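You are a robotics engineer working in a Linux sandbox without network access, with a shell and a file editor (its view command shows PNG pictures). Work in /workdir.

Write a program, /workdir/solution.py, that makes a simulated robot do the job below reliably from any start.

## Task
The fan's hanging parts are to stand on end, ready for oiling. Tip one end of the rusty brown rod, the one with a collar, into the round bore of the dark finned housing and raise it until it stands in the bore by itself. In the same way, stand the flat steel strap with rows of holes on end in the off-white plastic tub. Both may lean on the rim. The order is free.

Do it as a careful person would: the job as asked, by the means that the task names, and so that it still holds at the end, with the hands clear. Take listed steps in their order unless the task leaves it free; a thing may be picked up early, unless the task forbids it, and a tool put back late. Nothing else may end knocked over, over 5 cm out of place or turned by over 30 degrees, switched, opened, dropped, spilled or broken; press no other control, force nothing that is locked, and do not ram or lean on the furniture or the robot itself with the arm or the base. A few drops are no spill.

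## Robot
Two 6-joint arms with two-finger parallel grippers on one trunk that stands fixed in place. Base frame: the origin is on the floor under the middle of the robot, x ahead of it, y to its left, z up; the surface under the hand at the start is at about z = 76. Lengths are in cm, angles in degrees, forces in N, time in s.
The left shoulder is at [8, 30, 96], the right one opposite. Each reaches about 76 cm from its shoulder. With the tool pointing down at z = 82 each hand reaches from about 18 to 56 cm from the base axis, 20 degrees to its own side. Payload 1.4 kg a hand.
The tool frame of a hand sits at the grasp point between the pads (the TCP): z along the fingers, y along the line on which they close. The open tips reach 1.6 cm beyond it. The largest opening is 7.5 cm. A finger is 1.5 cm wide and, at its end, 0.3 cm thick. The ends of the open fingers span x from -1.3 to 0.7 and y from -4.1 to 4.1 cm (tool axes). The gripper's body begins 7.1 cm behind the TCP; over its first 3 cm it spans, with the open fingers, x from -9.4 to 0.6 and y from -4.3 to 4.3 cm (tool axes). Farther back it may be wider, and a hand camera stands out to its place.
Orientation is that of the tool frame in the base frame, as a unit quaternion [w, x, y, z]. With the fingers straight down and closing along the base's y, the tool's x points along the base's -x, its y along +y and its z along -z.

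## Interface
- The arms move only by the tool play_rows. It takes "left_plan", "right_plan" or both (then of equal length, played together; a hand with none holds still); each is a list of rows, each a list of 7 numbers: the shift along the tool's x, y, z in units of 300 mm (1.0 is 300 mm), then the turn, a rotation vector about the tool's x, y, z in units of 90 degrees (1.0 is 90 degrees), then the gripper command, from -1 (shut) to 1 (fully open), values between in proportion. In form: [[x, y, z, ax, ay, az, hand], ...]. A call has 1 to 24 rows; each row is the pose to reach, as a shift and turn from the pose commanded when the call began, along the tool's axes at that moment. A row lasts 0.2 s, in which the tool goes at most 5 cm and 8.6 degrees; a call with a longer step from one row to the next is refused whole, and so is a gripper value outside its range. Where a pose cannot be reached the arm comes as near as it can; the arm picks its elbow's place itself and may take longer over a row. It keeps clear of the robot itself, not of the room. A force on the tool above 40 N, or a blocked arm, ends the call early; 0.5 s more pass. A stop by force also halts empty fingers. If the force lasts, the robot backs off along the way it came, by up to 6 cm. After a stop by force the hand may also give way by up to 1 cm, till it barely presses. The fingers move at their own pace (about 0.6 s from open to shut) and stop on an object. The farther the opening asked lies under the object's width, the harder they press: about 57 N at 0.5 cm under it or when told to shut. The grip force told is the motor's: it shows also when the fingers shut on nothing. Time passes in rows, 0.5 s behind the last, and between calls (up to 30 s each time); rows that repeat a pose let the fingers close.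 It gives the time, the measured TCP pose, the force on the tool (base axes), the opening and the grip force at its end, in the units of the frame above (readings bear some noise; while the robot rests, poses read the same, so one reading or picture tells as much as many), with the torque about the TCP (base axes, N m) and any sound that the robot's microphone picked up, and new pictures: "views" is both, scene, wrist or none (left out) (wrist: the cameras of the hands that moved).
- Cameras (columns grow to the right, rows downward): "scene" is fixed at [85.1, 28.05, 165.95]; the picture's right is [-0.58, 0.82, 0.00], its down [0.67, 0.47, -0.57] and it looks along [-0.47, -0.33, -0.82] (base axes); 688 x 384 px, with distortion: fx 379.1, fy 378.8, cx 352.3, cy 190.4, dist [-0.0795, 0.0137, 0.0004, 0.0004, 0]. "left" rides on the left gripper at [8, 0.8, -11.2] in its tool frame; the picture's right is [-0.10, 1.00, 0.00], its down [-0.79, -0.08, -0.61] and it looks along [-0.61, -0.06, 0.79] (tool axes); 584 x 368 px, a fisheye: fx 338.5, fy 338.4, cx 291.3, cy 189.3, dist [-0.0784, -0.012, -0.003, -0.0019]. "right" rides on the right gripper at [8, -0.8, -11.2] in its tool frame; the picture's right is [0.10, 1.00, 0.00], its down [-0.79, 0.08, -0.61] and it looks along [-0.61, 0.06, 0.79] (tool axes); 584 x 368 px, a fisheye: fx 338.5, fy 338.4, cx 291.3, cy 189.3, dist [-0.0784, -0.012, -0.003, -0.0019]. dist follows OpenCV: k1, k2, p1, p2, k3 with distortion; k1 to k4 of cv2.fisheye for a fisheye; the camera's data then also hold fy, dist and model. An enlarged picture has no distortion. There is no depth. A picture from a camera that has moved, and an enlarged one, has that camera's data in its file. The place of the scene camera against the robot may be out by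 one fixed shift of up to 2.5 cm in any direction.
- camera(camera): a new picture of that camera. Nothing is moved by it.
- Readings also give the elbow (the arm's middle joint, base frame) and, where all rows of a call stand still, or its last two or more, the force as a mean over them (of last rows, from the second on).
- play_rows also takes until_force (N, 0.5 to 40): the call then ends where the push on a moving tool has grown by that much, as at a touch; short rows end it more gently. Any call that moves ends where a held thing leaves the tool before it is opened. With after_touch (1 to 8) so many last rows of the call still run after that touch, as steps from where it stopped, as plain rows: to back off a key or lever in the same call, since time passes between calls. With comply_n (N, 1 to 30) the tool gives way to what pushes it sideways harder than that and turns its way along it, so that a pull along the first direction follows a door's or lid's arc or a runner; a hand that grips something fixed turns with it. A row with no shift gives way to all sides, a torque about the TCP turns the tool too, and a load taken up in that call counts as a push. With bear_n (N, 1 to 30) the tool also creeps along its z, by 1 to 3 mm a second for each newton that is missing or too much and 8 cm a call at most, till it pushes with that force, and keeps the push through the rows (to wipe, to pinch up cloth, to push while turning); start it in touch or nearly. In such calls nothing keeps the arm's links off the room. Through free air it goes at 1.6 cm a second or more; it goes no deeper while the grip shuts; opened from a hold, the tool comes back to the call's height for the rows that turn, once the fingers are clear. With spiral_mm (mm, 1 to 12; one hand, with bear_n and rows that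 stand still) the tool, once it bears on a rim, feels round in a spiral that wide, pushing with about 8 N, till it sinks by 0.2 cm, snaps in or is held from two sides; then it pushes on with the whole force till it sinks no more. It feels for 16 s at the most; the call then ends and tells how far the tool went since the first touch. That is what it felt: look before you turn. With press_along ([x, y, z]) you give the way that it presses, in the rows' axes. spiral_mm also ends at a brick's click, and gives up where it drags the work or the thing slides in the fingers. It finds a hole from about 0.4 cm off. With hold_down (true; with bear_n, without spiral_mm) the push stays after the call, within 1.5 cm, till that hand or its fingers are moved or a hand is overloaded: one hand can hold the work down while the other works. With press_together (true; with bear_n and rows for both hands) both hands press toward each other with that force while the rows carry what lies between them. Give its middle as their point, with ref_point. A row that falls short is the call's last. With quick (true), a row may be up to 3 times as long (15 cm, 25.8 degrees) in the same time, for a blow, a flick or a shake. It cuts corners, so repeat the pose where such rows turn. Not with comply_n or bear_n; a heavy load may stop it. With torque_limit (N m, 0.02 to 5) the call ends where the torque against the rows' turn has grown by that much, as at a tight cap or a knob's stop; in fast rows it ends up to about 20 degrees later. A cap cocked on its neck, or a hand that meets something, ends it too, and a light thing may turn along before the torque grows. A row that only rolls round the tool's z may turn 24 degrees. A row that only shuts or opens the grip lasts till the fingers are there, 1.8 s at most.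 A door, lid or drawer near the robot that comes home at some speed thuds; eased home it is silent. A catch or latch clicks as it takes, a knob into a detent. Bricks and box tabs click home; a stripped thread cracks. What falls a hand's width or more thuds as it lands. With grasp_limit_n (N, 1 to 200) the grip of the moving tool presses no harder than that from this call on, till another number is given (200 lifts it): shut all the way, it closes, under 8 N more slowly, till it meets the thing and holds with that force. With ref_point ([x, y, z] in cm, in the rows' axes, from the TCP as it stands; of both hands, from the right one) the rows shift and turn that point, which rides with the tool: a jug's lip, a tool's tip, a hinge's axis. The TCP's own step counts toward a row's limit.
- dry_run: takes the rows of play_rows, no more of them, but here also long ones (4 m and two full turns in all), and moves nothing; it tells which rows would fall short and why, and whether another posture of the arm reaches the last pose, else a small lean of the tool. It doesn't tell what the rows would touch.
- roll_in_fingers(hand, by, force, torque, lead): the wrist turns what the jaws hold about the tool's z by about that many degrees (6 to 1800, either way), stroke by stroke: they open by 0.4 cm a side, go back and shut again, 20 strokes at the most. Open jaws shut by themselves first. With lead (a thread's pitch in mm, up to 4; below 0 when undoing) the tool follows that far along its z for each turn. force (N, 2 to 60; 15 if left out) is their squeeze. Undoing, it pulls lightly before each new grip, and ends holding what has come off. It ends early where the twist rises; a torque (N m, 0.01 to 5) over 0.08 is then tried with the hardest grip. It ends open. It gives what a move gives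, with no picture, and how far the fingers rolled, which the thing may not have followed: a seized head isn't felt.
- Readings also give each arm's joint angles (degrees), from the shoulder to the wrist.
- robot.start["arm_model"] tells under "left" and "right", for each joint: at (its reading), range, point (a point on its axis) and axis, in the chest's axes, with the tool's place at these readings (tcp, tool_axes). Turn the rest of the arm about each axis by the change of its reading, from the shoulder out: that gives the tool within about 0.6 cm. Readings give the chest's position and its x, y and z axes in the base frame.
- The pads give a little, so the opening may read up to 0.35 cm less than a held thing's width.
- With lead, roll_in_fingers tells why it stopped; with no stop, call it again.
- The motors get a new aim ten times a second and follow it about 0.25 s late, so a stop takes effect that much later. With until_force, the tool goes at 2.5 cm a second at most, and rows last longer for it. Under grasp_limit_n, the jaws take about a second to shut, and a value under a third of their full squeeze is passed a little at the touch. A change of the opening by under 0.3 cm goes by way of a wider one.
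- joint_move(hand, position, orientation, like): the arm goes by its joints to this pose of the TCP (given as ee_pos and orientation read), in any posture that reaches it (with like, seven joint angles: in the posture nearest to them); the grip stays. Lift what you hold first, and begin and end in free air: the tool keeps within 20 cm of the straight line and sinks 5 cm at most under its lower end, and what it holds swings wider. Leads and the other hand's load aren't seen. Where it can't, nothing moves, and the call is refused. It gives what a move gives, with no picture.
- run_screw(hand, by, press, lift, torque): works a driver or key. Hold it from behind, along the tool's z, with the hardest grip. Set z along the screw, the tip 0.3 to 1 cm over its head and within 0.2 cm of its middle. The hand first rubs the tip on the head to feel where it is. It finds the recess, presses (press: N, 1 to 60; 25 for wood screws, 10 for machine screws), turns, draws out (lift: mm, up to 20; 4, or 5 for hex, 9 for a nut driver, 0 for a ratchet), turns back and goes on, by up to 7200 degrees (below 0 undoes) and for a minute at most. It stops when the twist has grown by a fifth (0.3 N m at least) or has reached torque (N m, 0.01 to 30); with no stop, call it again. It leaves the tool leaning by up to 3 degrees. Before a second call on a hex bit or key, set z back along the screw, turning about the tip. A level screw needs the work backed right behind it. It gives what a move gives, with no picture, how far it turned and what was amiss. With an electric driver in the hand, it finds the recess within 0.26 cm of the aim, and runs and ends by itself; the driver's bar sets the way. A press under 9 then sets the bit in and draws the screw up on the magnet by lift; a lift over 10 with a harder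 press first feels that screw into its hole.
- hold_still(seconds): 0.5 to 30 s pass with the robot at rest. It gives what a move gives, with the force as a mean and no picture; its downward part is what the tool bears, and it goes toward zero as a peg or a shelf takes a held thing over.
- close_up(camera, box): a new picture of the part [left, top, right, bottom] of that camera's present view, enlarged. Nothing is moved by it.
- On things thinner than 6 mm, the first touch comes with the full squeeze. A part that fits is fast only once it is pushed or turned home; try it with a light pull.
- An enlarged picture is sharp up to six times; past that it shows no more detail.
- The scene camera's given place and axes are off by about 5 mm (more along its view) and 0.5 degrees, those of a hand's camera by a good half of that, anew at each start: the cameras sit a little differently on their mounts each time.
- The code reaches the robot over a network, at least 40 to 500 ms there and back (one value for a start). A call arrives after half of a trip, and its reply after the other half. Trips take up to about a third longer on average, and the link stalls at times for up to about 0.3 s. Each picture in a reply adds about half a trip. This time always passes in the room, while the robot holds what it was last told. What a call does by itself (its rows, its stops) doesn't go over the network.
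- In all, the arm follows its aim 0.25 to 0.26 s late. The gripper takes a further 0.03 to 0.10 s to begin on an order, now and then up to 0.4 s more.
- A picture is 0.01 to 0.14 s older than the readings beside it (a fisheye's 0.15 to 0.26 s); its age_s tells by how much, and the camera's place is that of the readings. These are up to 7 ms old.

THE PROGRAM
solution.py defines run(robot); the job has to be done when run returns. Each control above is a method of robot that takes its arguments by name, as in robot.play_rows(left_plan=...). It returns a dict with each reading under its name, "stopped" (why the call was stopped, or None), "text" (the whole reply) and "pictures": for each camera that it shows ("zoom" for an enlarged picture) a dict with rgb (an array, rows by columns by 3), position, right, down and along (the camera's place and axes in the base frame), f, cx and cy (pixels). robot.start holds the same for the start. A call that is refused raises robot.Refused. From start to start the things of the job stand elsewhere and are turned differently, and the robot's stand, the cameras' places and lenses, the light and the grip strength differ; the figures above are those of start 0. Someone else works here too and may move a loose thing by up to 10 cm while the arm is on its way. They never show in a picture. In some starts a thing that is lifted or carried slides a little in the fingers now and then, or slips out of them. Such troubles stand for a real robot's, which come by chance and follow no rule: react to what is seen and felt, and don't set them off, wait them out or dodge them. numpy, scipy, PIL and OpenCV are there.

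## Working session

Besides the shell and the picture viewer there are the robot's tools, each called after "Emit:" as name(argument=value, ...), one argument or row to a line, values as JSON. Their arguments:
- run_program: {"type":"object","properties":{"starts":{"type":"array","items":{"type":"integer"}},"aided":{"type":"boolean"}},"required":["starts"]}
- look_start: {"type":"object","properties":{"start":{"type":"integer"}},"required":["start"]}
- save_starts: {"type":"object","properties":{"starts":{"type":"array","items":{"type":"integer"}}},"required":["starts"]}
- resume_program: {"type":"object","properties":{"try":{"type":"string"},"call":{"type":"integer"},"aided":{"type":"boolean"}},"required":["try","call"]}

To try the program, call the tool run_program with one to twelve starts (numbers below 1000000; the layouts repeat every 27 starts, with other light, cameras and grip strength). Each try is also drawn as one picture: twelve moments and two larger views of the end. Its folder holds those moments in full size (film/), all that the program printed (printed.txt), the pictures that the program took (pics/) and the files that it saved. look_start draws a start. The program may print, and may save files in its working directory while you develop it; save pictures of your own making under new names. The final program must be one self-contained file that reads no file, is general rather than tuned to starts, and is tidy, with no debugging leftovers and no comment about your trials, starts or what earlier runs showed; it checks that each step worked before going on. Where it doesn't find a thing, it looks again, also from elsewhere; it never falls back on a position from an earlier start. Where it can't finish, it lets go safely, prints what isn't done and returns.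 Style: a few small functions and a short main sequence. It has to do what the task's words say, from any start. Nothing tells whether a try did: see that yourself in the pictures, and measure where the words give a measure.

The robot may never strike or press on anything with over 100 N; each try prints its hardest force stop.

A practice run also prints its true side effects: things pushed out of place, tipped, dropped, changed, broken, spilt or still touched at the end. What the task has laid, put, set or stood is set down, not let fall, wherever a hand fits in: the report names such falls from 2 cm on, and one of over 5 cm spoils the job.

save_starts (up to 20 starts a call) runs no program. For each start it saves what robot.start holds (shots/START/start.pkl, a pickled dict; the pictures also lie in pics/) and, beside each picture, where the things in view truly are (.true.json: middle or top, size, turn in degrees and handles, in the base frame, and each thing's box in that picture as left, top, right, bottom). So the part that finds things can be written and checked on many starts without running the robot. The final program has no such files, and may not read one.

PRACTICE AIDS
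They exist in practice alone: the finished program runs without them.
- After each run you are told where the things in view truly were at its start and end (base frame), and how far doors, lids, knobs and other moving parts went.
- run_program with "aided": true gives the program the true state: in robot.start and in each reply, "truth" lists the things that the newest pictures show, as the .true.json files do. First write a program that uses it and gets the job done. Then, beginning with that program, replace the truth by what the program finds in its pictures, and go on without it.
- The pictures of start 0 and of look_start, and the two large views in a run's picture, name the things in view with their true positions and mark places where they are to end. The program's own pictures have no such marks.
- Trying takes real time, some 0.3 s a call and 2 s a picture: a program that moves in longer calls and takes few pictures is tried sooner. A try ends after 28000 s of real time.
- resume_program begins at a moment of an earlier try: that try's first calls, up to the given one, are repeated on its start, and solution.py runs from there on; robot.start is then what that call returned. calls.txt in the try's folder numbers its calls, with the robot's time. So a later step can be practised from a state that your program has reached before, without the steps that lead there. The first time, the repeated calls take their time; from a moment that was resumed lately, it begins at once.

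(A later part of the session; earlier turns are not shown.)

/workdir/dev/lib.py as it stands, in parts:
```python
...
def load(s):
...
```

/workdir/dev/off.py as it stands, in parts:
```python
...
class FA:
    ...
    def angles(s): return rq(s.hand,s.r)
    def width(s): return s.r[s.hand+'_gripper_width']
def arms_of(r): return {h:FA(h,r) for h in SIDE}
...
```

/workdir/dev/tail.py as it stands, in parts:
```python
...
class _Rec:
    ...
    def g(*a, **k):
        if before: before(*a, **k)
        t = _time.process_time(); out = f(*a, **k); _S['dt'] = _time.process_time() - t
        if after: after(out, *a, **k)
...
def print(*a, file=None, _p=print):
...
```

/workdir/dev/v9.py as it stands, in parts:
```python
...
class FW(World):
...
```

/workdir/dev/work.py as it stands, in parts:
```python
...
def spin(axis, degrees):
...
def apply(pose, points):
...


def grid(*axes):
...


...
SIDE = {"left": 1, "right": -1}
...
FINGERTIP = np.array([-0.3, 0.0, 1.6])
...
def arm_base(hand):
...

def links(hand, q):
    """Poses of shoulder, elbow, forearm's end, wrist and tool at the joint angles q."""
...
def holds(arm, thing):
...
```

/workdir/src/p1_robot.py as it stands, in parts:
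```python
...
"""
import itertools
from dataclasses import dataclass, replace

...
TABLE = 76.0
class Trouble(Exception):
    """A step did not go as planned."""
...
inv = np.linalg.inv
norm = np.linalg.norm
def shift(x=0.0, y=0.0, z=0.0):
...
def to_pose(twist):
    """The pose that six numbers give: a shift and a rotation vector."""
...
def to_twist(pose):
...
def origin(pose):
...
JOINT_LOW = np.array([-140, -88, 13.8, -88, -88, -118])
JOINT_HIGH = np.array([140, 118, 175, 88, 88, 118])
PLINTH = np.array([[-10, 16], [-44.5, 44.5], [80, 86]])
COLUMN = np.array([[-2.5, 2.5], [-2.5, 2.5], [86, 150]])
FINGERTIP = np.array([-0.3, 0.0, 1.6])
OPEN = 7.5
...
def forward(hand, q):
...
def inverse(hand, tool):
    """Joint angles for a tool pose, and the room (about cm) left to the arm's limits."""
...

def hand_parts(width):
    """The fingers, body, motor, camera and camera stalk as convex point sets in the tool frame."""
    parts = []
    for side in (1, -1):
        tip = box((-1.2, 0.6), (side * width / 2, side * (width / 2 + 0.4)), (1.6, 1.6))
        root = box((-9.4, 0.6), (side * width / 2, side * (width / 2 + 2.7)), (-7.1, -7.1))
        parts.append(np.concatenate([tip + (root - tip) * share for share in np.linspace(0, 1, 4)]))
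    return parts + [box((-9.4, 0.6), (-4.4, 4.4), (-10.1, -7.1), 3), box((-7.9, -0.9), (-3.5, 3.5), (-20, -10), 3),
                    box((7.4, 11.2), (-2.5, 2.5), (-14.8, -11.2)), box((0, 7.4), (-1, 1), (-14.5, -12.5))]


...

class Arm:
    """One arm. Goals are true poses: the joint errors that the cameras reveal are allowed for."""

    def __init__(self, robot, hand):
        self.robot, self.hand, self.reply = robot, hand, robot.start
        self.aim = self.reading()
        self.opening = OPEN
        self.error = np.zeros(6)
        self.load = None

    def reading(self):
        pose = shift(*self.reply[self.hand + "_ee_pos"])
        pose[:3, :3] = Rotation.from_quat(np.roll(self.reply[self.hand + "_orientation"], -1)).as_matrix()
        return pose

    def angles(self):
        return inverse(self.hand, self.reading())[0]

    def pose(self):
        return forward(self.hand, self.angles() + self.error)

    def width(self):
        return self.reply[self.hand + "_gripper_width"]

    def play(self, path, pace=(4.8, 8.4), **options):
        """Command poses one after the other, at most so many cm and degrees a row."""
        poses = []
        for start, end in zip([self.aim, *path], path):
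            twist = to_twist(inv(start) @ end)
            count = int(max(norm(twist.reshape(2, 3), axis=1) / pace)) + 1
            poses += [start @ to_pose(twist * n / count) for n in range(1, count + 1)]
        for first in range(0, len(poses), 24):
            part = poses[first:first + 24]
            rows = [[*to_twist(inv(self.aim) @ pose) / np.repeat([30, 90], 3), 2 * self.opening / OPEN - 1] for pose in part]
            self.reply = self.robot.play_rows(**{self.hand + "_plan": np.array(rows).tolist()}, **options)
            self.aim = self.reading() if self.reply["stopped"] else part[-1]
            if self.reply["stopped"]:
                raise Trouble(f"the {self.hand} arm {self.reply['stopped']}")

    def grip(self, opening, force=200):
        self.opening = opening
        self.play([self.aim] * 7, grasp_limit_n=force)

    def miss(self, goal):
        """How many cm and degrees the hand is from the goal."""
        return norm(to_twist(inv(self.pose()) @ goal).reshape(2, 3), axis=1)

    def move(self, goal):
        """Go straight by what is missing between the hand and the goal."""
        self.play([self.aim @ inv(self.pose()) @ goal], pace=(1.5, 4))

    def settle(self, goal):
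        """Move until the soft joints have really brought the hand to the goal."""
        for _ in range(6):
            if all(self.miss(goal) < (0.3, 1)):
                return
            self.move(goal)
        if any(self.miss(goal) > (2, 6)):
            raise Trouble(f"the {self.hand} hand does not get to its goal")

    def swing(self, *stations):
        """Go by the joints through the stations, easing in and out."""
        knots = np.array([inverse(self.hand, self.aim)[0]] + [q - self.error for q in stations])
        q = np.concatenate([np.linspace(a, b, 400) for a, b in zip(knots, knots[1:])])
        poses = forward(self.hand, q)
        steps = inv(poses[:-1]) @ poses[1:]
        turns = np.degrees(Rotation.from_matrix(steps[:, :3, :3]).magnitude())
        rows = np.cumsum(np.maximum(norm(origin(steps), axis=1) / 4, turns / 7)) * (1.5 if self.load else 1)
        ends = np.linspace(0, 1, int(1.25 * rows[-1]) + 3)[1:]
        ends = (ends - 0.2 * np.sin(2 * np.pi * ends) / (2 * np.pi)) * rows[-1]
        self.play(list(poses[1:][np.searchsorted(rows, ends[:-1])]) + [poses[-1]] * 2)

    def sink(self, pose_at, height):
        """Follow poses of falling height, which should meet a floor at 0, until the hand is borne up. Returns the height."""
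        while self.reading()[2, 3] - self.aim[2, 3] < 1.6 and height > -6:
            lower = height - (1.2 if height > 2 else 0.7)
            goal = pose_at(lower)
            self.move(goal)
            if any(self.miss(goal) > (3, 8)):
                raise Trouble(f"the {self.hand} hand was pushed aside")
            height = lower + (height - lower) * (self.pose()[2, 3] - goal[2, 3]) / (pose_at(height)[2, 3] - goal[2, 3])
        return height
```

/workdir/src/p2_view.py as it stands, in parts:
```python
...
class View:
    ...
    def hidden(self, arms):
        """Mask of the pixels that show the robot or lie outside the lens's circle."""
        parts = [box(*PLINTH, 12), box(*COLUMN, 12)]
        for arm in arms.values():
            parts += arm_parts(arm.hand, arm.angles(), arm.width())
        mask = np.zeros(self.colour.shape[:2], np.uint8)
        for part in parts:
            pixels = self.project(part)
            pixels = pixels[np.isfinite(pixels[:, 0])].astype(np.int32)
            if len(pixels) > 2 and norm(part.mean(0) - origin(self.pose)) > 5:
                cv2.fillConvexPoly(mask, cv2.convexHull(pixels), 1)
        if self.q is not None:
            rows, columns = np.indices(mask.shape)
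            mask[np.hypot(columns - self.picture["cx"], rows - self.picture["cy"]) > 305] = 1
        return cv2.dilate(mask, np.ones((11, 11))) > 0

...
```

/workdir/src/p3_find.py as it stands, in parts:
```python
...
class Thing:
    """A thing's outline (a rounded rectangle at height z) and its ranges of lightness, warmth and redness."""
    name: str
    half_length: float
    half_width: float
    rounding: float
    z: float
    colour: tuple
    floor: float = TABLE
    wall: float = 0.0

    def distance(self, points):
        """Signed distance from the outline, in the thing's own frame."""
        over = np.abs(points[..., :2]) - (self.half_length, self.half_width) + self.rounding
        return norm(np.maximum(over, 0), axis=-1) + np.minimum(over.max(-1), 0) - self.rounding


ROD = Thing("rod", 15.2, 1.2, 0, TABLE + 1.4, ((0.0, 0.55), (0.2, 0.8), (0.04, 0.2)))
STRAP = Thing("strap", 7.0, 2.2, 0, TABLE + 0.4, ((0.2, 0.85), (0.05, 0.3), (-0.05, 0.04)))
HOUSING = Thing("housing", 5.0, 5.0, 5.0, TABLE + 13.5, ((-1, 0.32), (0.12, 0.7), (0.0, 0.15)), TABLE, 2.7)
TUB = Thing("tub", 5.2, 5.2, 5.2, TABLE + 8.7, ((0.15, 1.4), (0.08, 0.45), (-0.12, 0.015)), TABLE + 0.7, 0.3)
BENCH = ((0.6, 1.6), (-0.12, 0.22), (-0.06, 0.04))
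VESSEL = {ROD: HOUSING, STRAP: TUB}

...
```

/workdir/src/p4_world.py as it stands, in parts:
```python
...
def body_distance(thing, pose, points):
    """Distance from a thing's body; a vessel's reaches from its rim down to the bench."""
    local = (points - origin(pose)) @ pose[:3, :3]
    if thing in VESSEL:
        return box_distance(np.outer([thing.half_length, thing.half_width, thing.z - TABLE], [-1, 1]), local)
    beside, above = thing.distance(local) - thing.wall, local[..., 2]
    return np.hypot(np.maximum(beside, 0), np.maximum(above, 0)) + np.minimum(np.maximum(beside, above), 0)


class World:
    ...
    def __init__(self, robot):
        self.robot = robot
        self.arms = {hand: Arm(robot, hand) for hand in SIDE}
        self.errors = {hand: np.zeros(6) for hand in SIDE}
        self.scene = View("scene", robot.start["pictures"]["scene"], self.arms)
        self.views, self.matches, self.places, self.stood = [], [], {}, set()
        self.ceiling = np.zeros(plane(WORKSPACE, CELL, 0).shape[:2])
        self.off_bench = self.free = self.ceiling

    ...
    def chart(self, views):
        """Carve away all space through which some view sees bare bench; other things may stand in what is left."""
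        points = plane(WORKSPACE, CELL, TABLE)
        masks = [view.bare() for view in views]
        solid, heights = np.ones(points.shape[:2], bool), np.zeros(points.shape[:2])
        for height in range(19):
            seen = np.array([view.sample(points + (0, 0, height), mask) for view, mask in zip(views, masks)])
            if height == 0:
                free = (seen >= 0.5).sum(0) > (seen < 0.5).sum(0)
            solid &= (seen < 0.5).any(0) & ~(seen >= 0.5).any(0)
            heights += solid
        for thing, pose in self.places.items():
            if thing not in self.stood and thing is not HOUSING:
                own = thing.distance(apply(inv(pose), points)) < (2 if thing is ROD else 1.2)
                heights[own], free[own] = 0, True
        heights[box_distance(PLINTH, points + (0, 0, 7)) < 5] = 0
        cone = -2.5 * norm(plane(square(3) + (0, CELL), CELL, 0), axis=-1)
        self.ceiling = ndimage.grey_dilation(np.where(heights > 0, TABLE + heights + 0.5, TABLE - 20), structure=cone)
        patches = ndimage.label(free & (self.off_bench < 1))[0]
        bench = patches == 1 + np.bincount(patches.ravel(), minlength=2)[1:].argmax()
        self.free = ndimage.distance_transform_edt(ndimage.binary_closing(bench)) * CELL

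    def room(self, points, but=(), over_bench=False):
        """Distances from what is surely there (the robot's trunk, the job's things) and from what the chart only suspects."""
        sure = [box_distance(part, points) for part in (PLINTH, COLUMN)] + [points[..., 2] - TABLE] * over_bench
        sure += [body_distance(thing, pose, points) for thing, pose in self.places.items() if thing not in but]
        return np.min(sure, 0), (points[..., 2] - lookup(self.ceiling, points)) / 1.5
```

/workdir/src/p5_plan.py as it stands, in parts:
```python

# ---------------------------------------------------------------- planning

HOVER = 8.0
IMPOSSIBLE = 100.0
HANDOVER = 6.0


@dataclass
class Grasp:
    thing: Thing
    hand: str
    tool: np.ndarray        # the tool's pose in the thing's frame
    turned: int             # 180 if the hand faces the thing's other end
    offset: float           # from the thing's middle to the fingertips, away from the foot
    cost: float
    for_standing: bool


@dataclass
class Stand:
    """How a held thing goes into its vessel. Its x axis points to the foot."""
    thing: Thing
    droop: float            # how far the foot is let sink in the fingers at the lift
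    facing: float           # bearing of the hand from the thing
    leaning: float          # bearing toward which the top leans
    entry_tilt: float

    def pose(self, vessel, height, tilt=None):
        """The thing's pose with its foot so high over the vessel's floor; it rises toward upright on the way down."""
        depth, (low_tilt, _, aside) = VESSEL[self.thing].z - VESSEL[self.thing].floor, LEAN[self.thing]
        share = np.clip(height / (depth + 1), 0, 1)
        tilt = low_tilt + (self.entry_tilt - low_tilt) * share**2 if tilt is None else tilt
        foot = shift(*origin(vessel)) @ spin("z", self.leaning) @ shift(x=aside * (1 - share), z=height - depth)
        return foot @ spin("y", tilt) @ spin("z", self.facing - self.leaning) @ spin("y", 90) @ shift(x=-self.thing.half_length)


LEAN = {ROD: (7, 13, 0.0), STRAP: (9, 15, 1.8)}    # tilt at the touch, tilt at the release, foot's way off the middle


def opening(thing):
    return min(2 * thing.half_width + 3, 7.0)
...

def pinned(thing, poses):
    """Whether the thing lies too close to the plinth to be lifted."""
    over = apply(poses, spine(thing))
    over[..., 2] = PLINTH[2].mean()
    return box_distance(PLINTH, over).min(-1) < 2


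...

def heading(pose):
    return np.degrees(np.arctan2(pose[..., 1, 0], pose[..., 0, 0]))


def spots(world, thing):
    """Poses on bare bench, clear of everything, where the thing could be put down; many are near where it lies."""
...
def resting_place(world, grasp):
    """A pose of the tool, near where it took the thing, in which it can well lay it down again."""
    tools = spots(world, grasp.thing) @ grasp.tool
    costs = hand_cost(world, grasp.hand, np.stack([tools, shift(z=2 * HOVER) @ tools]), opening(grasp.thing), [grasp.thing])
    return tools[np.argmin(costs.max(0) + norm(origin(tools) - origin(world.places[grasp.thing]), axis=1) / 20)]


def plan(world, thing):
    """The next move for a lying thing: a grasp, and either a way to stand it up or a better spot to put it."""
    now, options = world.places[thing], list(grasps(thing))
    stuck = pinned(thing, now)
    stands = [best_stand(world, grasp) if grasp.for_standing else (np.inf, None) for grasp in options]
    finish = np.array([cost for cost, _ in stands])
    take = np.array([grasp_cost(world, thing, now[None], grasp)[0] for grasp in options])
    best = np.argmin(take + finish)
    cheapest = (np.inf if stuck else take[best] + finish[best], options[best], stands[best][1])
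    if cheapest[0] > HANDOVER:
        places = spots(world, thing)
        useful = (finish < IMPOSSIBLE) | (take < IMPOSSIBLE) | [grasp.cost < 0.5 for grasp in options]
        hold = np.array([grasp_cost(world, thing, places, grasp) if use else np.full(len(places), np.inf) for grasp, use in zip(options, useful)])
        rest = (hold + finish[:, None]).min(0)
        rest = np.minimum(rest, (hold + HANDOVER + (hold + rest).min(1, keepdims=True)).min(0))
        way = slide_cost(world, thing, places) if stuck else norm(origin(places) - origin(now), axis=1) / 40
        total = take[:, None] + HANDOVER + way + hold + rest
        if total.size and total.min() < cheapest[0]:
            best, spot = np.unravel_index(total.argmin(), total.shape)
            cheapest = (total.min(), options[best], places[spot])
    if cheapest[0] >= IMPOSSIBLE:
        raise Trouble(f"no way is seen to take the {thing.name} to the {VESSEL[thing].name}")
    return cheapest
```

Emit:
resume_program(
  try="014_start4",
  call=1,
)

```text
start 4: the program ran to its end; ended at 10 s after 18 calls; force stops 0; side effects: none; picture: runs/021_start4/film.png
truly, at the start (base frame, cm): short rusty down-rod middle [32.8, -25.1, 77.5], turned -69.0 degrees; slotted strap middle [51.4, 21.4, 76.2], turned -178.0 degrees; plastic tub middle [49.8, -32.2, 80.3], turned -65.0 degrees; grey fan top cover middle [50.8, 42.2, 83.3], turned 130.0 degrees; grey fan stator middle [50.8, 42.2, 85.3], turned 130.0 degrees; grey fan bottom cover middle [50.8, 42.2, 79.4], turned 130.0 degrees; notebook middle [54.0, 45.9, 76.8], turned 50.0 degrees; combination pliers middle [60.1, 36.4, 76.7], turned -144.0 degrees; parts tray middle [50.0, -10.0, 77.2], turned 90.0 degrees; combination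 pliers handle middle [62.0, 35.7, 76.7], turned to 0.0 degrees (shut 0.0, open 32.0); hexagonal pot middle [69.3, 26.5, 78.0], turned 96.0 degrees; short screwdriver middle [67.4, 35.2, 77.0], turned -128.0 degrees; pin punch middle [66.0, 45.0, 76.4], turned -137.0 degrees; rewound fan stator middle [60.0, -55.0, 83.7], turned 160.0 degrees; thin screwdriver middle [67.1, 17.6, 76.6], turned -143.0 degrees; rewound fan bottom cover middle [60.0, -55.0, 77.8], turned 160.0 degrees
truly, at the end (base frame, cm): short rusty down-rod middle [32.8, -25.1, 77.5], turned -69.0 degrees; slotted strap middle [51.4, 21.4, 76.2], turned -178.0 degrees; plastic tub middle [49.8, -32.2, 80.3], turned -65.0 degrees; grey fan top cover middle [50.8, 42.2, 83.3], turned 130.0 degrees; grey fan stator middle [50.8, 42.2, 85.3], turned 130.0 degrees; grey fan bottom cover middle [50.8, 42.2, 79.4], turned 130.0 degrees; parts tray middle [50.0, -10.0, 77.2], turned 90.0 degrees; notebook middle [54.0, 45.9, 76.8], turned 50.0 degrees; combination pliers middle [60.1, 36.4, 76.7], turned -144.0 degrees; combination pliers handle middle [62.0, 35.7, 76.7], turned to 0.0 degrees (shut 0.0, open 32.0); rewound fan stator middle [60.0, -55.0, 83.7], turned 160.0 degrees; rewound fan bottom cover middle [60.0, -55.0, 77.8], turned 160.0 degrees; leather wallet middle [72.8, -21.2, 77.4], turned 76.0 degrees; hexagonal pot middle [69.3, 26.5, 78.0], turned 96.0 degrees; short screwdriver middle [67.4, 35.2, 77.0], turned -128.0 degrees; pin punch middle [66.0, 45.0, 76.4], turned -137.0 degrees
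truly, parts that move: combination pliers handle turns from 0 (shut) to 32 (open) degrees: 0 at the start, 0 to 0 on the way, 0 at the end
```

```bash
cd /workdir; grep -v TEXT runs/021_start4/log.txt | cut -c1-250
```

```text
  1     0s [0, 50, 40, 20, 0, 0] every row is in reach
  2     0s [0, 50, 30, 20, 0, 0] every row is in reach
  3     0s [0, 50, 25, 20, 0, 0] every row is in reach
  4     0s [0, 50, 20, 20, 0, 0] every row is in reach
  5     0s [0, 50, 17, 20, 0, 0] every row is in reach
  6     0s [0, 50, 15, 20, 0, 0] every row is in reach
  7     0s [0, 10, 70, 86, 0, 0] every row is in reach
  8     0s [0, 10, 70, 88, 0, 0] every row is in reach
  9     0s [0, 10, 70, 89.5, 0, 0] right hand would fall short: row 12 (row 12: joint 4 at its end (1 is at the shoulder); short by 0.9 cm and 0.0 degrees; no clear posture reaches the last pose from here; it does with the tool turned by [10.0, -11.0
 10     0s [0, 10, 70, -86, 0, 0] right hand would fall short: row 12 (row 12: the arm is stretched; short by 7.0 cm and 294.0 degrees; another posture of the arm reaches the last pose)
 11     0s [0, 10, 70, -88, 0, 0] right hand would fall short: row 12 (row 12: the arm is stretched; short by 6.9 cm and 293.0 degrees; another posture of the arm reaches the last pose)
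 12     0s [0, 10, 70, 20, 80, 0] every row is in reach
 13     0s [0, 10, 70, 20, 86, 0] every row is in reach
 14     0s [0, 10, 70, 20, 88, 0] every row is in reach
 15     0s [0, 10, 70, 20, -88, 0] every row is in reach
 16     0s [0, 10, 70, 20, 0, 116] every row is in reach
 17     0s [0, 10, 70, 20, 0, 118] every row is in reach
 18     0s [0, 10, 70, 20, 0, 119.5] every row is in reach
 18     0s END
```

```bash
cd /workdir; cp -r src dev/src_v1; python3 - <<'E'
s=open('src/p1_robot.py').read()
s=s.replace('''JOINT_HIGH = np.array([140, 118, 175, 88, 88, 118])
''','''JOINT_HIGH = np.array([140, 118, 175, 88, 88, 118])
GIVE = np.array([0, 0.06, 0.07, 0.51, 0.57, 0.57])      # how far 1 kg on a lever of 1 cm bends each joint
''')
s=s.replace('''def hand_parts(width):''','''def within_reach(hand, tool):
    return forward(hand, inverse(hand, tool)[0].clip(JOINT_LOW + (0, 0, 4, 0, 0, 0), JOINT_HIGH))


def sag(hand, q, load):
    """By how much the weight of a held thing bends each joint."""
    if load is None:
        return 0 * q
    heights = (forward(hand, q[..., None, :] + np.eye(7, 6, -1)) @ inv(load.tool))[..., 2, 3]
    return load.thing.mass * GIVE * np.degrees(heights[..., :1] - heights[..., 1:])


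def hand_parts(width):''')
s=s[:s.index('class Arm:')]+'''class Arm:
    """One arm. Goals are true poses: the sag and the joint errors that the cameras reveal are allowed for."""

    def __init__(self, robot, hand):
        self.robot, self.hand, self.reply = robot, hand, robot.start
        self.aim = self.reading()
        self.opening = OPEN
        self.error = np.zeros(6)
        self.load = None

    def read(self, name):
        return self.reply[f"{self.hand}_{name}"]

    def reading(self):
        pose = shift(*self.read("ee_pos"))
        pose[:3, :3] = Rotation.from_quat(np.roll(self.read("orientation"), -1)).as_matrix()
        return pose

    def angles(self):
        return inverse(self.hand, self.reading())[0]

    def pose(self):
        return forward(self.hand, self.angles() + self.error)

    def holding(self):
        return self.load is not None and -0.6 < self.read("gripper_width") - 2 * self.load.thing.half_width < 1

    def play(self, path, pace=(4.7, 8.3)):
        """Command poses one after the other, at most so many cm and degrees a row."""
        poses, path = [], within_reach(self.hand, np.array(path))
        for start, end in zip([self.aim, *path], path):
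            twist = to_twist(inv(start) @ end)
            count = int(max(norm(twist.reshape(2, 3), axis=1) / pace)) + 1
            poses += [start @ to_pose(twist * n / count) for n in range(1, count + 1)]
        for first in range(0, len(poses), 24):
            part = poses[first:first + 24]
            rows = [[*to_twist(inv(self.aim) @ pose) / np.repeat([30, 90], 3), 2 * self.opening / OPEN - 1] for pose in part]
            self.reply, self.aim = self.robot.play_rows(**{self.hand + "_plan": np.array(rows).tolist()}), part[-1]
            stopped = self.reply["stopped"]
            if stopped or "short by" in self.reply["text"]:
                self.restate()
            if stopped:
                raise Trouble(stopped)

    def restate(self):
        """Where the commanded pose is no longer known, command one outright that keeps the arm where it is."""
        self.aim = within_reach(self.hand, forward(self.hand, self.angles() - self.holding() * sag(self.hand, self.angles(), self.load)))
        turn = np.roll(Rotation.from_matrix(self.aim[:3, :3]).as_quat(), 1)
        with contextlib.suppress(self.robot.Refused):
            self.reply = self.robot.joint_move(hand=self.hand, position=origin(self.aim).tolist(), orientation=turn.tolist(), like=self.read("joint angles"))

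    def grip(self, opening):
        self.opening = min(opening, OPEN)
        self.play([self.aim] * 7)

    def relax(self, share=1.0):
        """Take back that share of the push on what the hand touches."""
        self.play([self.aim @ to_pose(share * to_twist(inv(self.aim) @ self.reading()))])

    def miss(self, goal):
        """How many cm and degrees the hand is from the goal."""
        return norm(to_twist(inv(self.pose()) @ goal).reshape(2, 3), axis=1)

    def move(self, goal):
        """Go straight by what the joints lack to the goal."""
        lack = inverse(self.hand, goal)[0] - self.angles() - self.error
        self.play([forward(self.hand, inverse(self.hand, self.aim)[0] + lack)], pace=(1.5, 4))

    def settle(self, goal):
        """Move until the soft joints have really brought the hand to the goal."""
        for _ in range(6):
            if all(self.miss(goal) < (0.3, 1)):
                return
            self.move(goal)
        if any(self.miss(goal) > (2, 6)):
            raise Trouble(f"the {self.hand} hand does not get to its goal")

    def swing(self, stations):
        """Go by the joints through the stations, easing in and out."""
        knots = np.r_[[inverse(self.hand, self.aim)[0]], stations - self.error - sag(self.hand, stations, self.load)]
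        poses = forward(self.hand, np.concatenate([np.linspace(a, b, 400) for a, b in zip(knots, knots[1:])]))
        steps = inv(poses[:-1]) @ poses[1:]
        turns = np.degrees(Rotation.from_matrix(steps[:, :3, :3]).magnitude())
        rows = np.cumsum(np.maximum(norm(origin(steps), axis=1) / 4, turns / 7)) * (1.5 if self.load else 1)
        ends = np.linspace(0, 1, int(1.25 * rows[-1]) + 3)[1:]
        ends = (ends - 0.2 * np.sin(2 * np.pi * ends) / (2 * np.pi)) * rows[-1]
        self.play([*poses[1:][np.searchsorted(rows, ends[:-1])], poses[-1], poses[-1]])

    def sink(self, pose_at, height):
        """Follow poses of falling height, which should meet a floor at 0, until the hand is borne up. Returns the height."""
        while self.reading()[2, 3] - self.aim[2, 3] < 1.6 and self.read("contact_force")[2] < 22 and height > -6:
            lower = height - (1.2 if height > 2 else 0.7)
            goal = pose_at(lower)
            self.move(goal)
            if any(self.miss(goal) > (3, 8)):
                raise Trouble(f"the {self.hand} hand was pushed aside")
            height = lower + (height - lower) * (self.pose()[2, 3] - goal[2, 3]) / (pose_at(height)[2, 3] - goal[2, 3])
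        return height
'''
s=s.replace("import itertools\n","import contextlib\nimport itertools\n")
open('src/p1_robot.py','w').write(s)
s=open('src/p2_view.py').read().replace("arm.width()",'arm.read("gripper_width")');open('src/p2_view.py','w').write(s)
s=open('src/p3_find.py').read()
s=s.replace('''    floor: float = TABLE
    wall: float = 0.0
''','''    mass: float = 0.0
    depth: float = 0.0
    wall: float = 0.0
''')
s=s.replace("(0.04, 0.2)))","(0.04, 0.2)), mass=0.5)").replace("(-0.05, 0.04)))","(-0.05, 0.04)), mass=0.15)")
s=s.replace("TABLE, 2.7)","depth=13.5, wall=2.7)").replace("TABLE + 0.7, 0.3)","depth=8.3, wall=0.3)")
open('src/p3_find.py','w').write(s)
s=open('dev/off.py').read().replace("    def width(s): return s.r[s.hand+'_gripper_width']","    def read(s,n): return s.r[s.hand+'_'+n]");open('dev/off.py','w').write(s)
E
cat dev/v9.py | head -20; ls runs/*/world1.pkl /tmp/w*.pkl
```

```text
from off import *
warnings.simplefilter('ignore')
class FW(World):
    def __init__(s,scene):
        s.arms={h:type('A',(),{})() for h in SIDE};s.views,s.matches,s.places,s.stood=[],[],{},set();s.errors={h:np.zeros(6) for h in SIDE};s.scene=scene
        s.ceiling=np.zeros(plane(WORKSPACE,CELL,0).shape[:2]);s.off_bench=s.free=s.ceiling
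if __name__=='__main__':
  ims=[]
  for s in [28,29,30,45,47]:
    V,sc=pickle.load(open(f'/workdir/runs/010_start{s}/views.pkl','rb'))
    t=time.time();w=FW(sc);w.register(V,True);w.outline_bench();t1=time.time()
    cnt=np.zeros(len(V),int)
    for i,j,a,b in w.matches: cnt[[i,j]]+=1
    g=np.array([norm(on_table(V[i].pose,a)-on_table(V[j].pose,b)) for i,j,a,b in w.matches])
    print(s,'%.1f'%(t1-t),cnt,np.percentile(g,[50,90,99,100]),w.errors)
    T=truths(s);out=''
    for th in (ROD,STRAP,HOUSING,TUB):
        t=T[th.name];c=np.array(t.get('centre',t.get('top'))[:2])
        p=find(V,th,shift(z=th.z),WORKSPACE,lambda p:0)
        if th is ROD: p=collar_first(V,p)
/tmp/w16.pkl
/tmp/w22.pkl
/tmp/w24.pkl
/tmp/w28.pkl
/tmp/w29.pkl
/tmp/w30.pkl
/tmp/w45.pkl
/tmp/w47.pkl
/tmp/w7.pkl
/tmp/w8.pkl
runs/011_start22/world1.pkl
runs/011_start25/world1.pkl
runs/012_start22/world1.pkl
runs/012_start25/world1.pkl
runs/014_start0/world1.pkl
runs/014_start1/world1.pkl
runs/014_start2/world1.pkl
runs/014_start3/world1.pkl
runs/014_start4/world1.pkl
runs/014_start5/world1.pkl
runs/014_start7/world1.pkl
runs/014_start8/world1.pkl
```

```bash
cd /workdir; python3 - <<'E'
s=open('src/p5_plan.py').read()
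head='''

# ---------------------------------------------------------------- planning

HOVER = 8.0
IMPOSSIBLE = 100.0
HANDOVER = 6.0


@dataclass
class Grasp:
    """A way to hold a thing. In the hand, the thing's x axis points to its foot, on the camera's side."""
    thing: Thing
    hand: str
    turned: int             # 180 if the foot is the lying thing's other end
    offset: float           # from the thing's middle to the fingertips, away from the foot
    flat: np.ndarray        # the tool's pose in the thing's frame as it is taken
    cost: float
    for_standing: bool
    swing: float = 0.0      # how far the foot has since sunk about the grip

    def on(self, place):
        return place @ spin("z", self.turned) @ self.flat

    @property
    def tool(self):
        return shift(x=-self.offset) @ spin("y", -self.swing) @ shift(x=self.offset) @ self.flat


@dataclass
class Stand:
    """How a held thing goes into its vessel: tipped in at one tilt and raised to another on the way down."""
    thing: Thing
    facing: float           # bearing of the hand from the thing
    leaning: float          # bearing toward which the top leans
    entry_tilt: float
    tilt: float

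    def pose(self, vessel, height):
        """The thing's pose with its foot so high over the vessel's floor."""
        depth = VESSEL[self.thing].depth
        share = np.clip(height / (depth + 1), 0, 1)
        aside = -0.35 * depth * np.tan(np.radians(self.tilt)) * (1 - share)
        foot = shift(*origin(vessel)) @ spin("z", self.leaning) @ shift(x=aside, z=height - depth)
        lean = spin("y", self.tilt + (self.entry_tilt - self.tilt) * share**2)
        return foot @ lean @ spin("z", self.facing - self.leaning) @ spin("y", 90) @ shift(x=-self.thing.half_length)


def opening(thing):
    return min(2 * thing.half_width + 3, 7.0)


def spine(thing):
    """Points that span a thing, in its frame."""
    return grid(np.linspace(-1, 1, 9) * thing.half_length, np.array([-1, 1]) * thing.half_width, [0]).reshape(-1, 3)


def heading(pose):
    return np.degrees(np.arctan2(pose[..., 1, 0], pose[..., 0, 0]))


def strain(room, wanted, needed=-np.inf):
    return (np.clip(wanted - room, 0, 3 * wanted) / wanted) ** 2 + IMPOSSIBLE * (room < needed)


def wrist_strain(hand, q, load):
    """A wrist that sags by much more than this counts as blocked."""
    return 3 * strain(7.3 - np.abs(sag(hand, q, load)).max(-1), 1.5)


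def arm_room(world, hand, q, width, but, over_bench):
    """Least distances of hand and forearm from what is surely there and from what is suspected."""
    _, elbow, forearm, wrist, tool = links(hand, q)
    joints = np.stack([origin(wrist), origin(forearm), origin(elbow + forearm) / 2], -2)
    points = np.concatenate([apply(tool, np.concatenate(hand_parts(width))), joints], -2)
    girth = np.r_[np.zeros(points.shape[-2] - 3), 4.5, 4.5, 4.5]
    return [(room - girth).min(-1) for room in world.room(points, but, over_bench)]


def hand_cost(world, hand, tools, width, but, reach=0.5, over_bench=False):
    """How awkward tool poses are: near the arm's limits, or near something."""
    q, spare = inverse(hand, tools)
    cost = 3 * strain(spare, reach + 3, reach) + (q[..., 4] / 90) ** 2
    ok = cost < IMPOSSIBLE
    sure, suspected = arm_room(world, hand, q[ok], width, but, over_bench)
    cost[ok] += 6 * strain(sure, 3, 0.6) + 3 * strain(suspected, 2.5)
    return cost


def travel_cost(world, arm, q):
    """How unfit postures are for passing through with what the hand holds."""
    carried, tools = [arm.load.thing] if arm.load else [], forward(arm.hand, q)
    rooms = np.array(arm_room(world, arm.hand, q, arm.opening, carried, True))
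    if arm.load:
        rooms = np.minimum(rooms, np.min(world.room(apply(tools @ inv(arm.load.tool), spine(arm.load.thing)), carried, True), -1))
    return 4 * strain(rooms[0], 8, 1.5) + 2 * strain(rooms[1], 6) + strain(inverse(arm.hand, tools)[1], 2) + wrist_strain(arm.hand, q, arm.load) / 3


def route(world, arm, goal):
    """Stations in joint space that take the arm and its load to the goal by the best of many ways."""
    chance = np.random.default_rng(0)
    detours = chance.normal(0, 1, (200, 1, 6)) + chance.normal(0, 0.5, (200, 2, 6))
    detours *= np.linspace(0, 1, 200)[:, None, None] * (10, 25, 25, 30, 10, 15)
    knots = np.linspace(arm.angles() + arm.error, goal, 4) + np.pad(detours, ((0, 0), (1, 1), (0, 0)))
    knots[:, 1:3] = knots[:, 1:3].clip(JOINT_LOW + 6, JOINT_HIGH - 6)
    q = np.linspace(knots[:, :-1], knots[:, 1:], 8, axis=2)
    steps = norm(np.diff(origin(forward(arm.hand, q)), axis=2), axis=-1) + norm(np.diff(q, axis=2), axis=-1) / 5
    costs = (travel_cost(world, arm, (q[:, :, 1:] + q[:, :, :-1]) / 2) + 0.15) * steps
    return knots[costs.sum((1, 2)).argmin(), 1:]


def vantage(world, arm, point, avoid=None):
    """A tool pose from which the hand's camera sees a point past the fingers, and not from the bearing to avoid."""
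    bearing, slope, distance, side = grid(np.arange(0, 360, 15), (25, 40, 55), (28, 36, 46, 58), (-25, 25)).reshape(-1, 4).T
    eye = shift(*point) @ spin("z", bearing) @ spin("y", slope) @ shift(z=distance) @ spin("y", 180)
    tools = eye @ spin("z", 180) @ spin("x", side) @ spin("y", 46) @ shift(x=-8, z=11.2)
    q, spare = inverse(arm.hand, tools)
    costs = travel_cost(world, arm, q) + strain(spare, 3, 1) + (distance / 50) ** 2 + norm(q - arm.angles(), axis=1) / 200
    if avoid is not None:
        costs += 1 + np.cos(np.radians(bearing - avoid))
    return tools[costs.argmin()], bearing[costs.argmin()]


def grasps(world, thing):
    """All the ways in which a hand might take a lying thing; those that have failed cost more."""
    if thing is ROD:
        ways = itertools.product(SIDE, (0, 180), (-10, -6, -1.5, 1, 3, 5, 7, 10), (-22, -10, 0, 12, 24), (-35, -18, 0, 18, 35))
    else:
        ways = itertools.product(SIDE, (0, 180), (-4, 0, 3.5, 4.7), (-30, -20, -10, 0, 12, 24), (0,))
    for hand, turned, offset, pitch, side in ways:
        tips = shift(x=-offset, z=TABLE - thing.z + 1.2 * abs(np.tan(np.radians(side))) + abs(pitch) / 60)
        flat = tips @ spin("x", 180 + side) @ spin("y", pitch) @ shift(*-FINGERTIP)
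        if thing is ROD:
            cost = (pitch / 35) ** 2 + (side / 15) ** 2 + ((offset + (-1.4 if turned else 1.4)) / 3.5) ** 2
        else:
            cost = (pitch / 22) ** 2 + (offset / 4.7) ** 4
        cost += 2 * world.failed.count((thing, hand, turned, offset))
        yield Grasp(thing, hand, turned, offset, flat, cost, 0 < offset < 8 and not side and (thing is STRAP or not turned))


def grasp_cost(world, grasp, places):
    tools = grasp.on(places)
    both = np.stack([tools, tools @ shift(z=-HOVER)])
    return hand_cost(world, grasp.hand, both, opening(grasp.thing), [grasp.thing]).max(0) + grasp.cost


def best_stand(world, grasp):
    """The cheapest way to stand the thing up from this grasp, and its cost."""
    thing = grasp.thing
    vessel, depth = world.places[VESSEL[thing]], VESSEL[thing].depth
    x, y, _ = arm_base(grasp.hand) - origin(vessel)
    leans, tilts = (range(0, 360, 45), ((9, 9), (22, 9))) if thing is ROD else ((0, 180), ((11, 11), (24, 11), (24, 22)))
    facings = np.degrees(np.arctan2(y, x)) + np.arange(-90, 91, 10)
    choices = np.array([(facing, facing + lean, *tilt) for facing, lean, tilt in itertools.product(facings, leans, tilts)]).T
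    stands = Stand(thing, *choices)
    path = np.stack([stands.pose(vessel, height) for height in (depth + 5, depth / 2, 0)]) @ grasp.tool
    costs = hand_cost(world, grasp.hand, np.r_[path, path[-1:] @ shift(z=-9)], 2 * thing.half_width + 2, [thing], 1.5, True)
    costs[:3] += wrist_strain(grasp.hand, inverse(grasp.hand, path)[0], grasp)
    costs = costs.max(0) + costs.mean(0) / 2 + (stands.entry_tilt / 40) ** 2 + (stands.tilt / 35) ** 2
    return costs.min(), Stand(thing, *choices[:, costs.argmin()])


'''
tail=s[s.index('def pinned('):]
tail=tail.replace('''def heading(pose):
    return np.degrees(np.arctan2(pose[..., 1, 0], pose[..., 0, 0]))


''','')
tail=tail.replace('''    """A pose of the tool, near where it took the thing, in which it can well lay it down again."""
    tools = spots(world, grasp.thing) @ grasp.tool
    costs = hand_cost(world, grasp.hand, np.stack([tools, shift(z=2 * HOVER) @ tools]), opening(grasp.thing), [grasp.thing])
    return tools[np.argmin(costs.max(0) + norm(origin(tools) - origin(world.places[grasp.thing]), axis=1) / 20)]
''','''    """A spot, near where the thing was taken, on which the hand can well lay it down again."""
    places = spots(world, grasp.thing)
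    return places[np.argmin(grasp_cost(world, grasp, places) + norm(origin(places) - origin(world.places[grasp.thing]), axis=1) / 20)]
''')
tail=tail.replace("list(grasps(thing))","list(grasps(world, thing))").replace("grasp_cost(world, thing, now[None], grasp)","grasp_cost(world, grasp, now[None])").replace("grasp_cost(world, thing, places, grasp)","grasp_cost(world, grasp, places)")
open('src/p5_plan.py','w').write(head+tail)

s=open('src/p4_world.py').read()
s=s.replace("self.views, self.matches, self.places, self.stood = [], [], {}, set()","self.views, self.matches, self.places, self.stood, self.failed = [], [], {}, set(), []")
s=s.replace('''    beside, above = thing.distance(local) - thing.wall, local[..., 2]
    return np.hypot(np.maximum(beside, 0), np.maximum(above, 0)) + np.minimum(np.maximum(beside, above), 0)
''','''    return post_distance(thing.half_width + thing.wall, 0, local)


def post_distance(radius, top, points):
    beside, above = norm(points[..., :2], axis=-1) - radius, points[..., 2] - top
    return np.hypot(np.maximum(beside, 0), np.maximum(above, 0)) + np.minimum(np.maximum(beside, above), 0)
''')
s=s.replace('''for thing, pose in self.places.items() if thing not in but]
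''','''for thing, pose in self.places.items() if thing not in but]
        for thing in self.stood:
            sure.append(post_distance(4 + thing.half_length / 2.2, 2 * thing.half_length - VESSEL[thing].depth, points - origin(self.places[VESSEL[thing]])))
''')
s=s.replace("if thing not in self.stood and thing is not HOUSING:","if thing is not HOUSING:")
open('src/p4_world.py','w').write(s)
s=open('src/p3_find.py').read().replace("VESSEL = {ROD: HOUSING, STRAP: TUB}","VESSEL = {STRAP: TUB, ROD: HOUSING}");open('src/p3_find.py','w').write(s)
E
cat > dev/v11.py <<'E'
from v9 import *
import os
G={t.name:t for t in (ROD,STRAP,HOUSING,TUB)}
def build(s):
    w=FW(None);fs=sorted(glob.glob(f'/workdir/runs/*_start{s}/world1.pkl'))
    if fs: w.__dict__.update(pickle.load(open(fs[-1],'rb')));w.places={G[n]:p for n,p in w.places.items()}
    else: w.__dict__=pickle.load(open(f'/tmp/w{s}.pkl','rb'));w.places={G[t.name]:p for t,p in w.places.items()}
    w.stood,w.failed=set(),[];return w
def desc(g): 
    e=Rotation.from_matrix((spin('x',180)@g.flat)[:3,:3]).as_euler('XYZ',degrees=True)
    return f'{g.hand[0]} turn{g.turned} off{g.offset} side{e[0]:.0f} pitch{e[1]:.0f}'
if __name__=='__main__':
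  for s in map(int,sys.argv[1:]):
    w=build(s)
    for th in VESSEL:
        for k in range(4):
            t=time.time()
            try: c,g,nx=plan(w,th)
            except Trouble as e: print(s,th.name,'FAIL',e);break
            st=isinstance(nx,Stand)
            if st:
                V=w.places[VESSEL[th]];x,y,_=arm_base(g.hand)-origin(V);b=np.degrees(np.arctan2(y,x));D=VESSEL[th].depth
                T=np.array([nx.pose(V,h)@g.tool for h in (D+5,D/2,0)]);q,sp=inverse(g.hand,T);su,sus=arm_room(w,g.hand,q,2*th.half_width+2,[th],True)
                d=f'STAND d{np.hypot(x,y):.0f} face{nx.facing-b:.0f} lean{nx.leaning-nx.facing:.0f} tilt{nx.entry_tilt:.0f}/{nx.tilt:.0f} take {grasp_cost(w,g,w.places[th][None])[0]-g.cost:.1f} sag{np.abs(sag(g.hand,q,g)).max():.1f} spare{sp.min():.1f} room{su.min():.1f}/{sus.min():.1f}'
            else: d=f"{'SLIDE' if pinned(th,w.places[th]) else 'RELAY'} {origin(w.places[th])[:2].round(0)} {heading(w.places[th]):.0f} -> {origin(nx)[:2].round(0)} {heading(nx):.0f}"
            print(s,th.name,f'{c:.1f}',desc(g),d,'%.0fs'%(time.time()-t))
            if st: del w.places[th];w.stood.add(th);break
            w.places[th]=nx
E
cd dev; (python3 v11.py 0 1 2 3 4 5 7 8 > /tmp/a.txt 2>&1 &  sleep 2; python3 v11.py 16 22 24 25 28 29 30 45 47 > /tmp/b.txt 2>&1; wait); cat /tmp/a.txt /tmp/b.txt
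```

```text
0 strap 3.8 l turn0 off4.7 side-0 pitch24 STAND d76 face10 lean0 tilt24/11 take 0.5 sag2.1 spare3.3 room2.3/4.2 1s
0 rod 20.5 r turn180 off3 side-18 pitch0 SLIDE [19. -6.] 78 -> [26. -4.] 83 13s
0 rod 7.9 l turn0 off7 side-0 pitch0 STAND d76 face20 lean0 tilt22/9 take 0.2 sag6.1 spare3.1 room4.7/1.2 19s
1 strap 6.1 r turn180 off4.7 side-0 pitch0 STAND d30 face50 lean180 tilt24/22 take 2.0 sag0.9 spare6.1 room1.6/3.3 3s
1 rod 16.9 r turn180 off-1.5 side-0 pitch12 SLIDE [ 21. -13.] 11 -> [ 46. -19.] -44 10s
1 rod 4.8 r turn0 off5 side-0 pitch24 STAND d58 face10 lean270 tilt9/9 take 0.1 sag5.3 spare4.4 room5.2/1.3 6s
2 strap 8.8 l turn180 off0 side-0 pitch-10 RELAY [53. 16.] 46 -> [35. 11.] -6 5s
2 strap 1.9 r turn0 off4.7 side-0 pitch12 STAND d46 face0 lean180 tilt11/11 take 0.1 sag1.6 spare9.7 room2.3/13.5 2s
2 rod 13.9 r turn180 off1 side-0 pitch0 SLIDE [23. -8.] 49 -> [29. -6.] 69 18s
2 rod 6.8 l turn0 off5 side-0 pitch0 STAND d77 face10 lean315 tilt22/9 take 0.1 sag6.6 spare2.4 room4.3/0.8 24s
3 strap 8.9 l turn180 off3.5 side-0 pitch0 SLIDE [17. 49.] 26 -> [18. 51.] 17 4s
3 strap 1.9 l turn180 off4.7 side-0 pitch12 STAND d49 face-10 lean180 tilt11/11 take 0.0 sag1.6 spare11.2 room2.3/3.0 2s
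3 rod 4.4 l turn0 off5 side-0 pitch0 STAND d54 face-10 lean270 tilt9/9 take 0.0 sag5.8 spare6.1 room3.8/1.3 7s
4 strap 9.0 l turn0 off0 side-0 pitch0 RELAY [50. 21.] -88 -> [30. 11.] 118 6s
4 strap 2.4 r turn0 off4.7 side-0 pitch12 STAND d43 face0 lean180 tilt11/11 take 0.6 sag1.6 spare7.7 room2.3/17.5 2s
4 rod 7.9 r turn0 off5 side-0 pitch12 STAND d77 face10 lean0 tilt22/9 take 2.1 sag6.6 spare2.8 room5.7/1.2 20s
5 strap 1.6 l turn180 off4.7 side-0 pitch0 STAND d65 face0 lean180 tilt11/11 take 0.0 sag1.8 spare8.2 room2.2/10.6 2s
5 rod 12.8 l turn180 off1 side-0 pitch0 SLIDE [24.  9.] -38 -> [28. 15.] -79 16s
5 rod 4.8 l turn0 off5 side-0 pitch12 STAND d73 face30 lean315 tilt22/9 take 0.1 sag6.1 spare4.3 room5.4/1.5 5s
7 strap 12.0 r turn180 off0 side-0 pitch-10 RELAY [ 41. -45.] -26 -> [ 39. -38.] -56 4s
7 strap 2.4 r turn180 off4.7 side-0 pitch12 STAND d33 face-40 lean180 tilt11/11 take 0.0 sag1.0 spare5.6 room2.3/2.4 1s
7 rod 4.9 r turn0 off5 side-0 pitch12 STAND d57 face0 lean180 tilt9/9 take 0.0 sag5.2 spare3.1 room5.0/0.9 6s
8 strap 9.6 l turn0 off0 side-0 pitch0 RELAY [43. 16.] 72 -> [39. 11.] 112 6s
8 strap 3.4 r turn0 off4.7 side-0 pitch24 STAND d76 face0 lean0 tilt24/11 take 0.1 sag2.1 spare3.1 room2.3/5.2 1s
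8 rod 11.9 r turn180 off1 side-0 pitch-10 RELAY [ 54. -20.] 80 -> [37.  7.] 84 15s
8 rod 4.5 l turn0 off5 side-0 pitch0 STAND d70 face20 lean270 tilt9/9 take 0.0 sag6.0 spare2.3 room3.8/1.3 6s
16 strap 1.8 l turn180 off4.7 side-0 pitch12 STAND d64 face10 lean180 tilt11/11 take 0.0 sag1.6 spare4.9 room2.3/2.8 2s
16 rod 14.1 l turn0 off-1.5 side-0 pitch-22 RELAY [28. 16.] 97 -> [37. 15.] 104 11s
16 rod 5.4 l turn0 off5 side-0 pitch0 STAND d65 face-20 lean270 tilt9/9 take 0.0 sag5.4 spare4.1 room3.8/0.7 5s
22 strap 17.1 l turn180 off4.7 side-0 pitch24 STAND d47 face0 lean180 tilt11/11 take 14.5 sag1.3 spare12.7 room2.4/8.2 3s
22 rod 4.6 l turn0 off3 side-0 pitch12 STAND d53 face0 lean180 tilt9/9 take 0.1 sag5.3 spare8.1 room3.4/0.3 5s
24 strap 30.2 l turn0 off4.7 side-0 pitch0 RELAY [57. 13.] 46 -> [38. 17.] 178 3s
24 strap 5.0 r turn180 off4.7 side-0 pitch24 STAND d78 face0 lean0 tilt24/11 take 0.5 sag2.1 spare1.6 room2.3/9.0 1s
24 rod 11.4 r turn180 off1 side-0 pitch-10 RELAY [46. -7.] 79 -> [39.  5.] 83 17s
24 rod 4.9 l turn0 off5 side-0 pitch0 STAND d73 face20 lean315 tilt9/9 take 0.0 sag6.1 spare2.5 room4.3/1.1 6s
25 strap 3.7 l turn180 off4.7 side-0 pitch0 STAND d66 face-30 lean180 tilt11/11 take 1.3 sag1.5 spare4.8 room2.2/1.5 2s
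25 rod 11.4 r turn180 off1 side-0 pitch0 RELAY [ 32. -10.] 95 -> [31. -4.] 67 18s
25 rod 5.2 l turn0 off5 side-0 pitch0 STAND d74 face-20 lean0 tilt9/9 take 0.0 sag6.0 spare1.9 room4.4/0.9 5s
28 strap 6.0 r turn180 off4.7 side-0 pitch0 STAND d29 face50 lean180 tilt24/22 take 1.9 sag0.9 spare6.0 room1.6/2.7 3s
28 rod 15.3 r turn180 off-1.5 side-0 pitch12 SLIDE [ 21. -13.] 12 -> [ 38. -19.] -34 12s
28 rod 4.9 r turn0 off5 side-0 pitch12 STAND d57 face0 lean225 tilt9/9 take 0.1 sag5.4 spare4.7 room5.2/1.0 6s
29 strap 8.8 l turn180 off0 side-0 pitch-10 RELAY [53. 16.] 46 -> [35. 11.] -6 5s
29 strap 1.9 r turn0 off4.7 side-0 pitch12 STAND d47 face0 lean180 tilt11/11 take 0.1 sag1.6 spare9.8 room2.3/12.2 2s
29 rod 17.8 r turn180 off-1.5 side-0 pitch12 SLIDE [23. -8.] 49 -> [29. -6.] 69 17s
29 rod 6.6 l turn0 off5 side-0 pitch0 STAND d78 face0 lean315 tilt22/9 take 0.1 sag6.5 spare2.1 room4.3/1.1 21s
30 strap 8.9 l turn180 off3.5 side-0 pitch0 SLIDE [17. 49.] 26 -> [19. 51.] 17 4s
30 strap 1.8 l turn180 off4.7 side-0 pitch12 STAND d48 face0 lean180 tilt11/11 take 0.0 sag1.6 spare11.0 room2.3/2.9 2s
30 rod 4.4 l turn0 off5 side-0 pitch0 STAND d54 face-10 lean270 tilt9/9 take 0.0 sag5.8 spare6.1 room3.8/1.3 6s
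45 strap 1.7 l turn180 off4.7 side-0 pitch0 STAND d53 face0 lean180 tilt11/11 take 0.1 sag1.8 spare7.1 room2.2/3.7 2s
45 rod FAIL no way is seen to take the rod to the housing
47 strap 10.2 r turn180 off0 side-0 pitch-20 RELAY [ 57. -13.] -19 -> [ 54. -13.] -45 3s
47 strap 2.4 r turn0 off4.7 side-0 pitch12 STAND d33 face40 lean180 tilt11/11 take 0.0 sag1.0 spare5.5 room2.3/2.8 1s
47 rod 17.3 r turn180 off3 side-0 pitch12 SLIDE [ 17. -19.] -30 -> [38. -9.] -19 9s
47 rod 4.5 r turn0 off5 side-0 pitch12 STAND d59 face-10 lean225 tilt9/9 take 0.4 sag5.1 spare3.0 room5.2/1.6 6s
```

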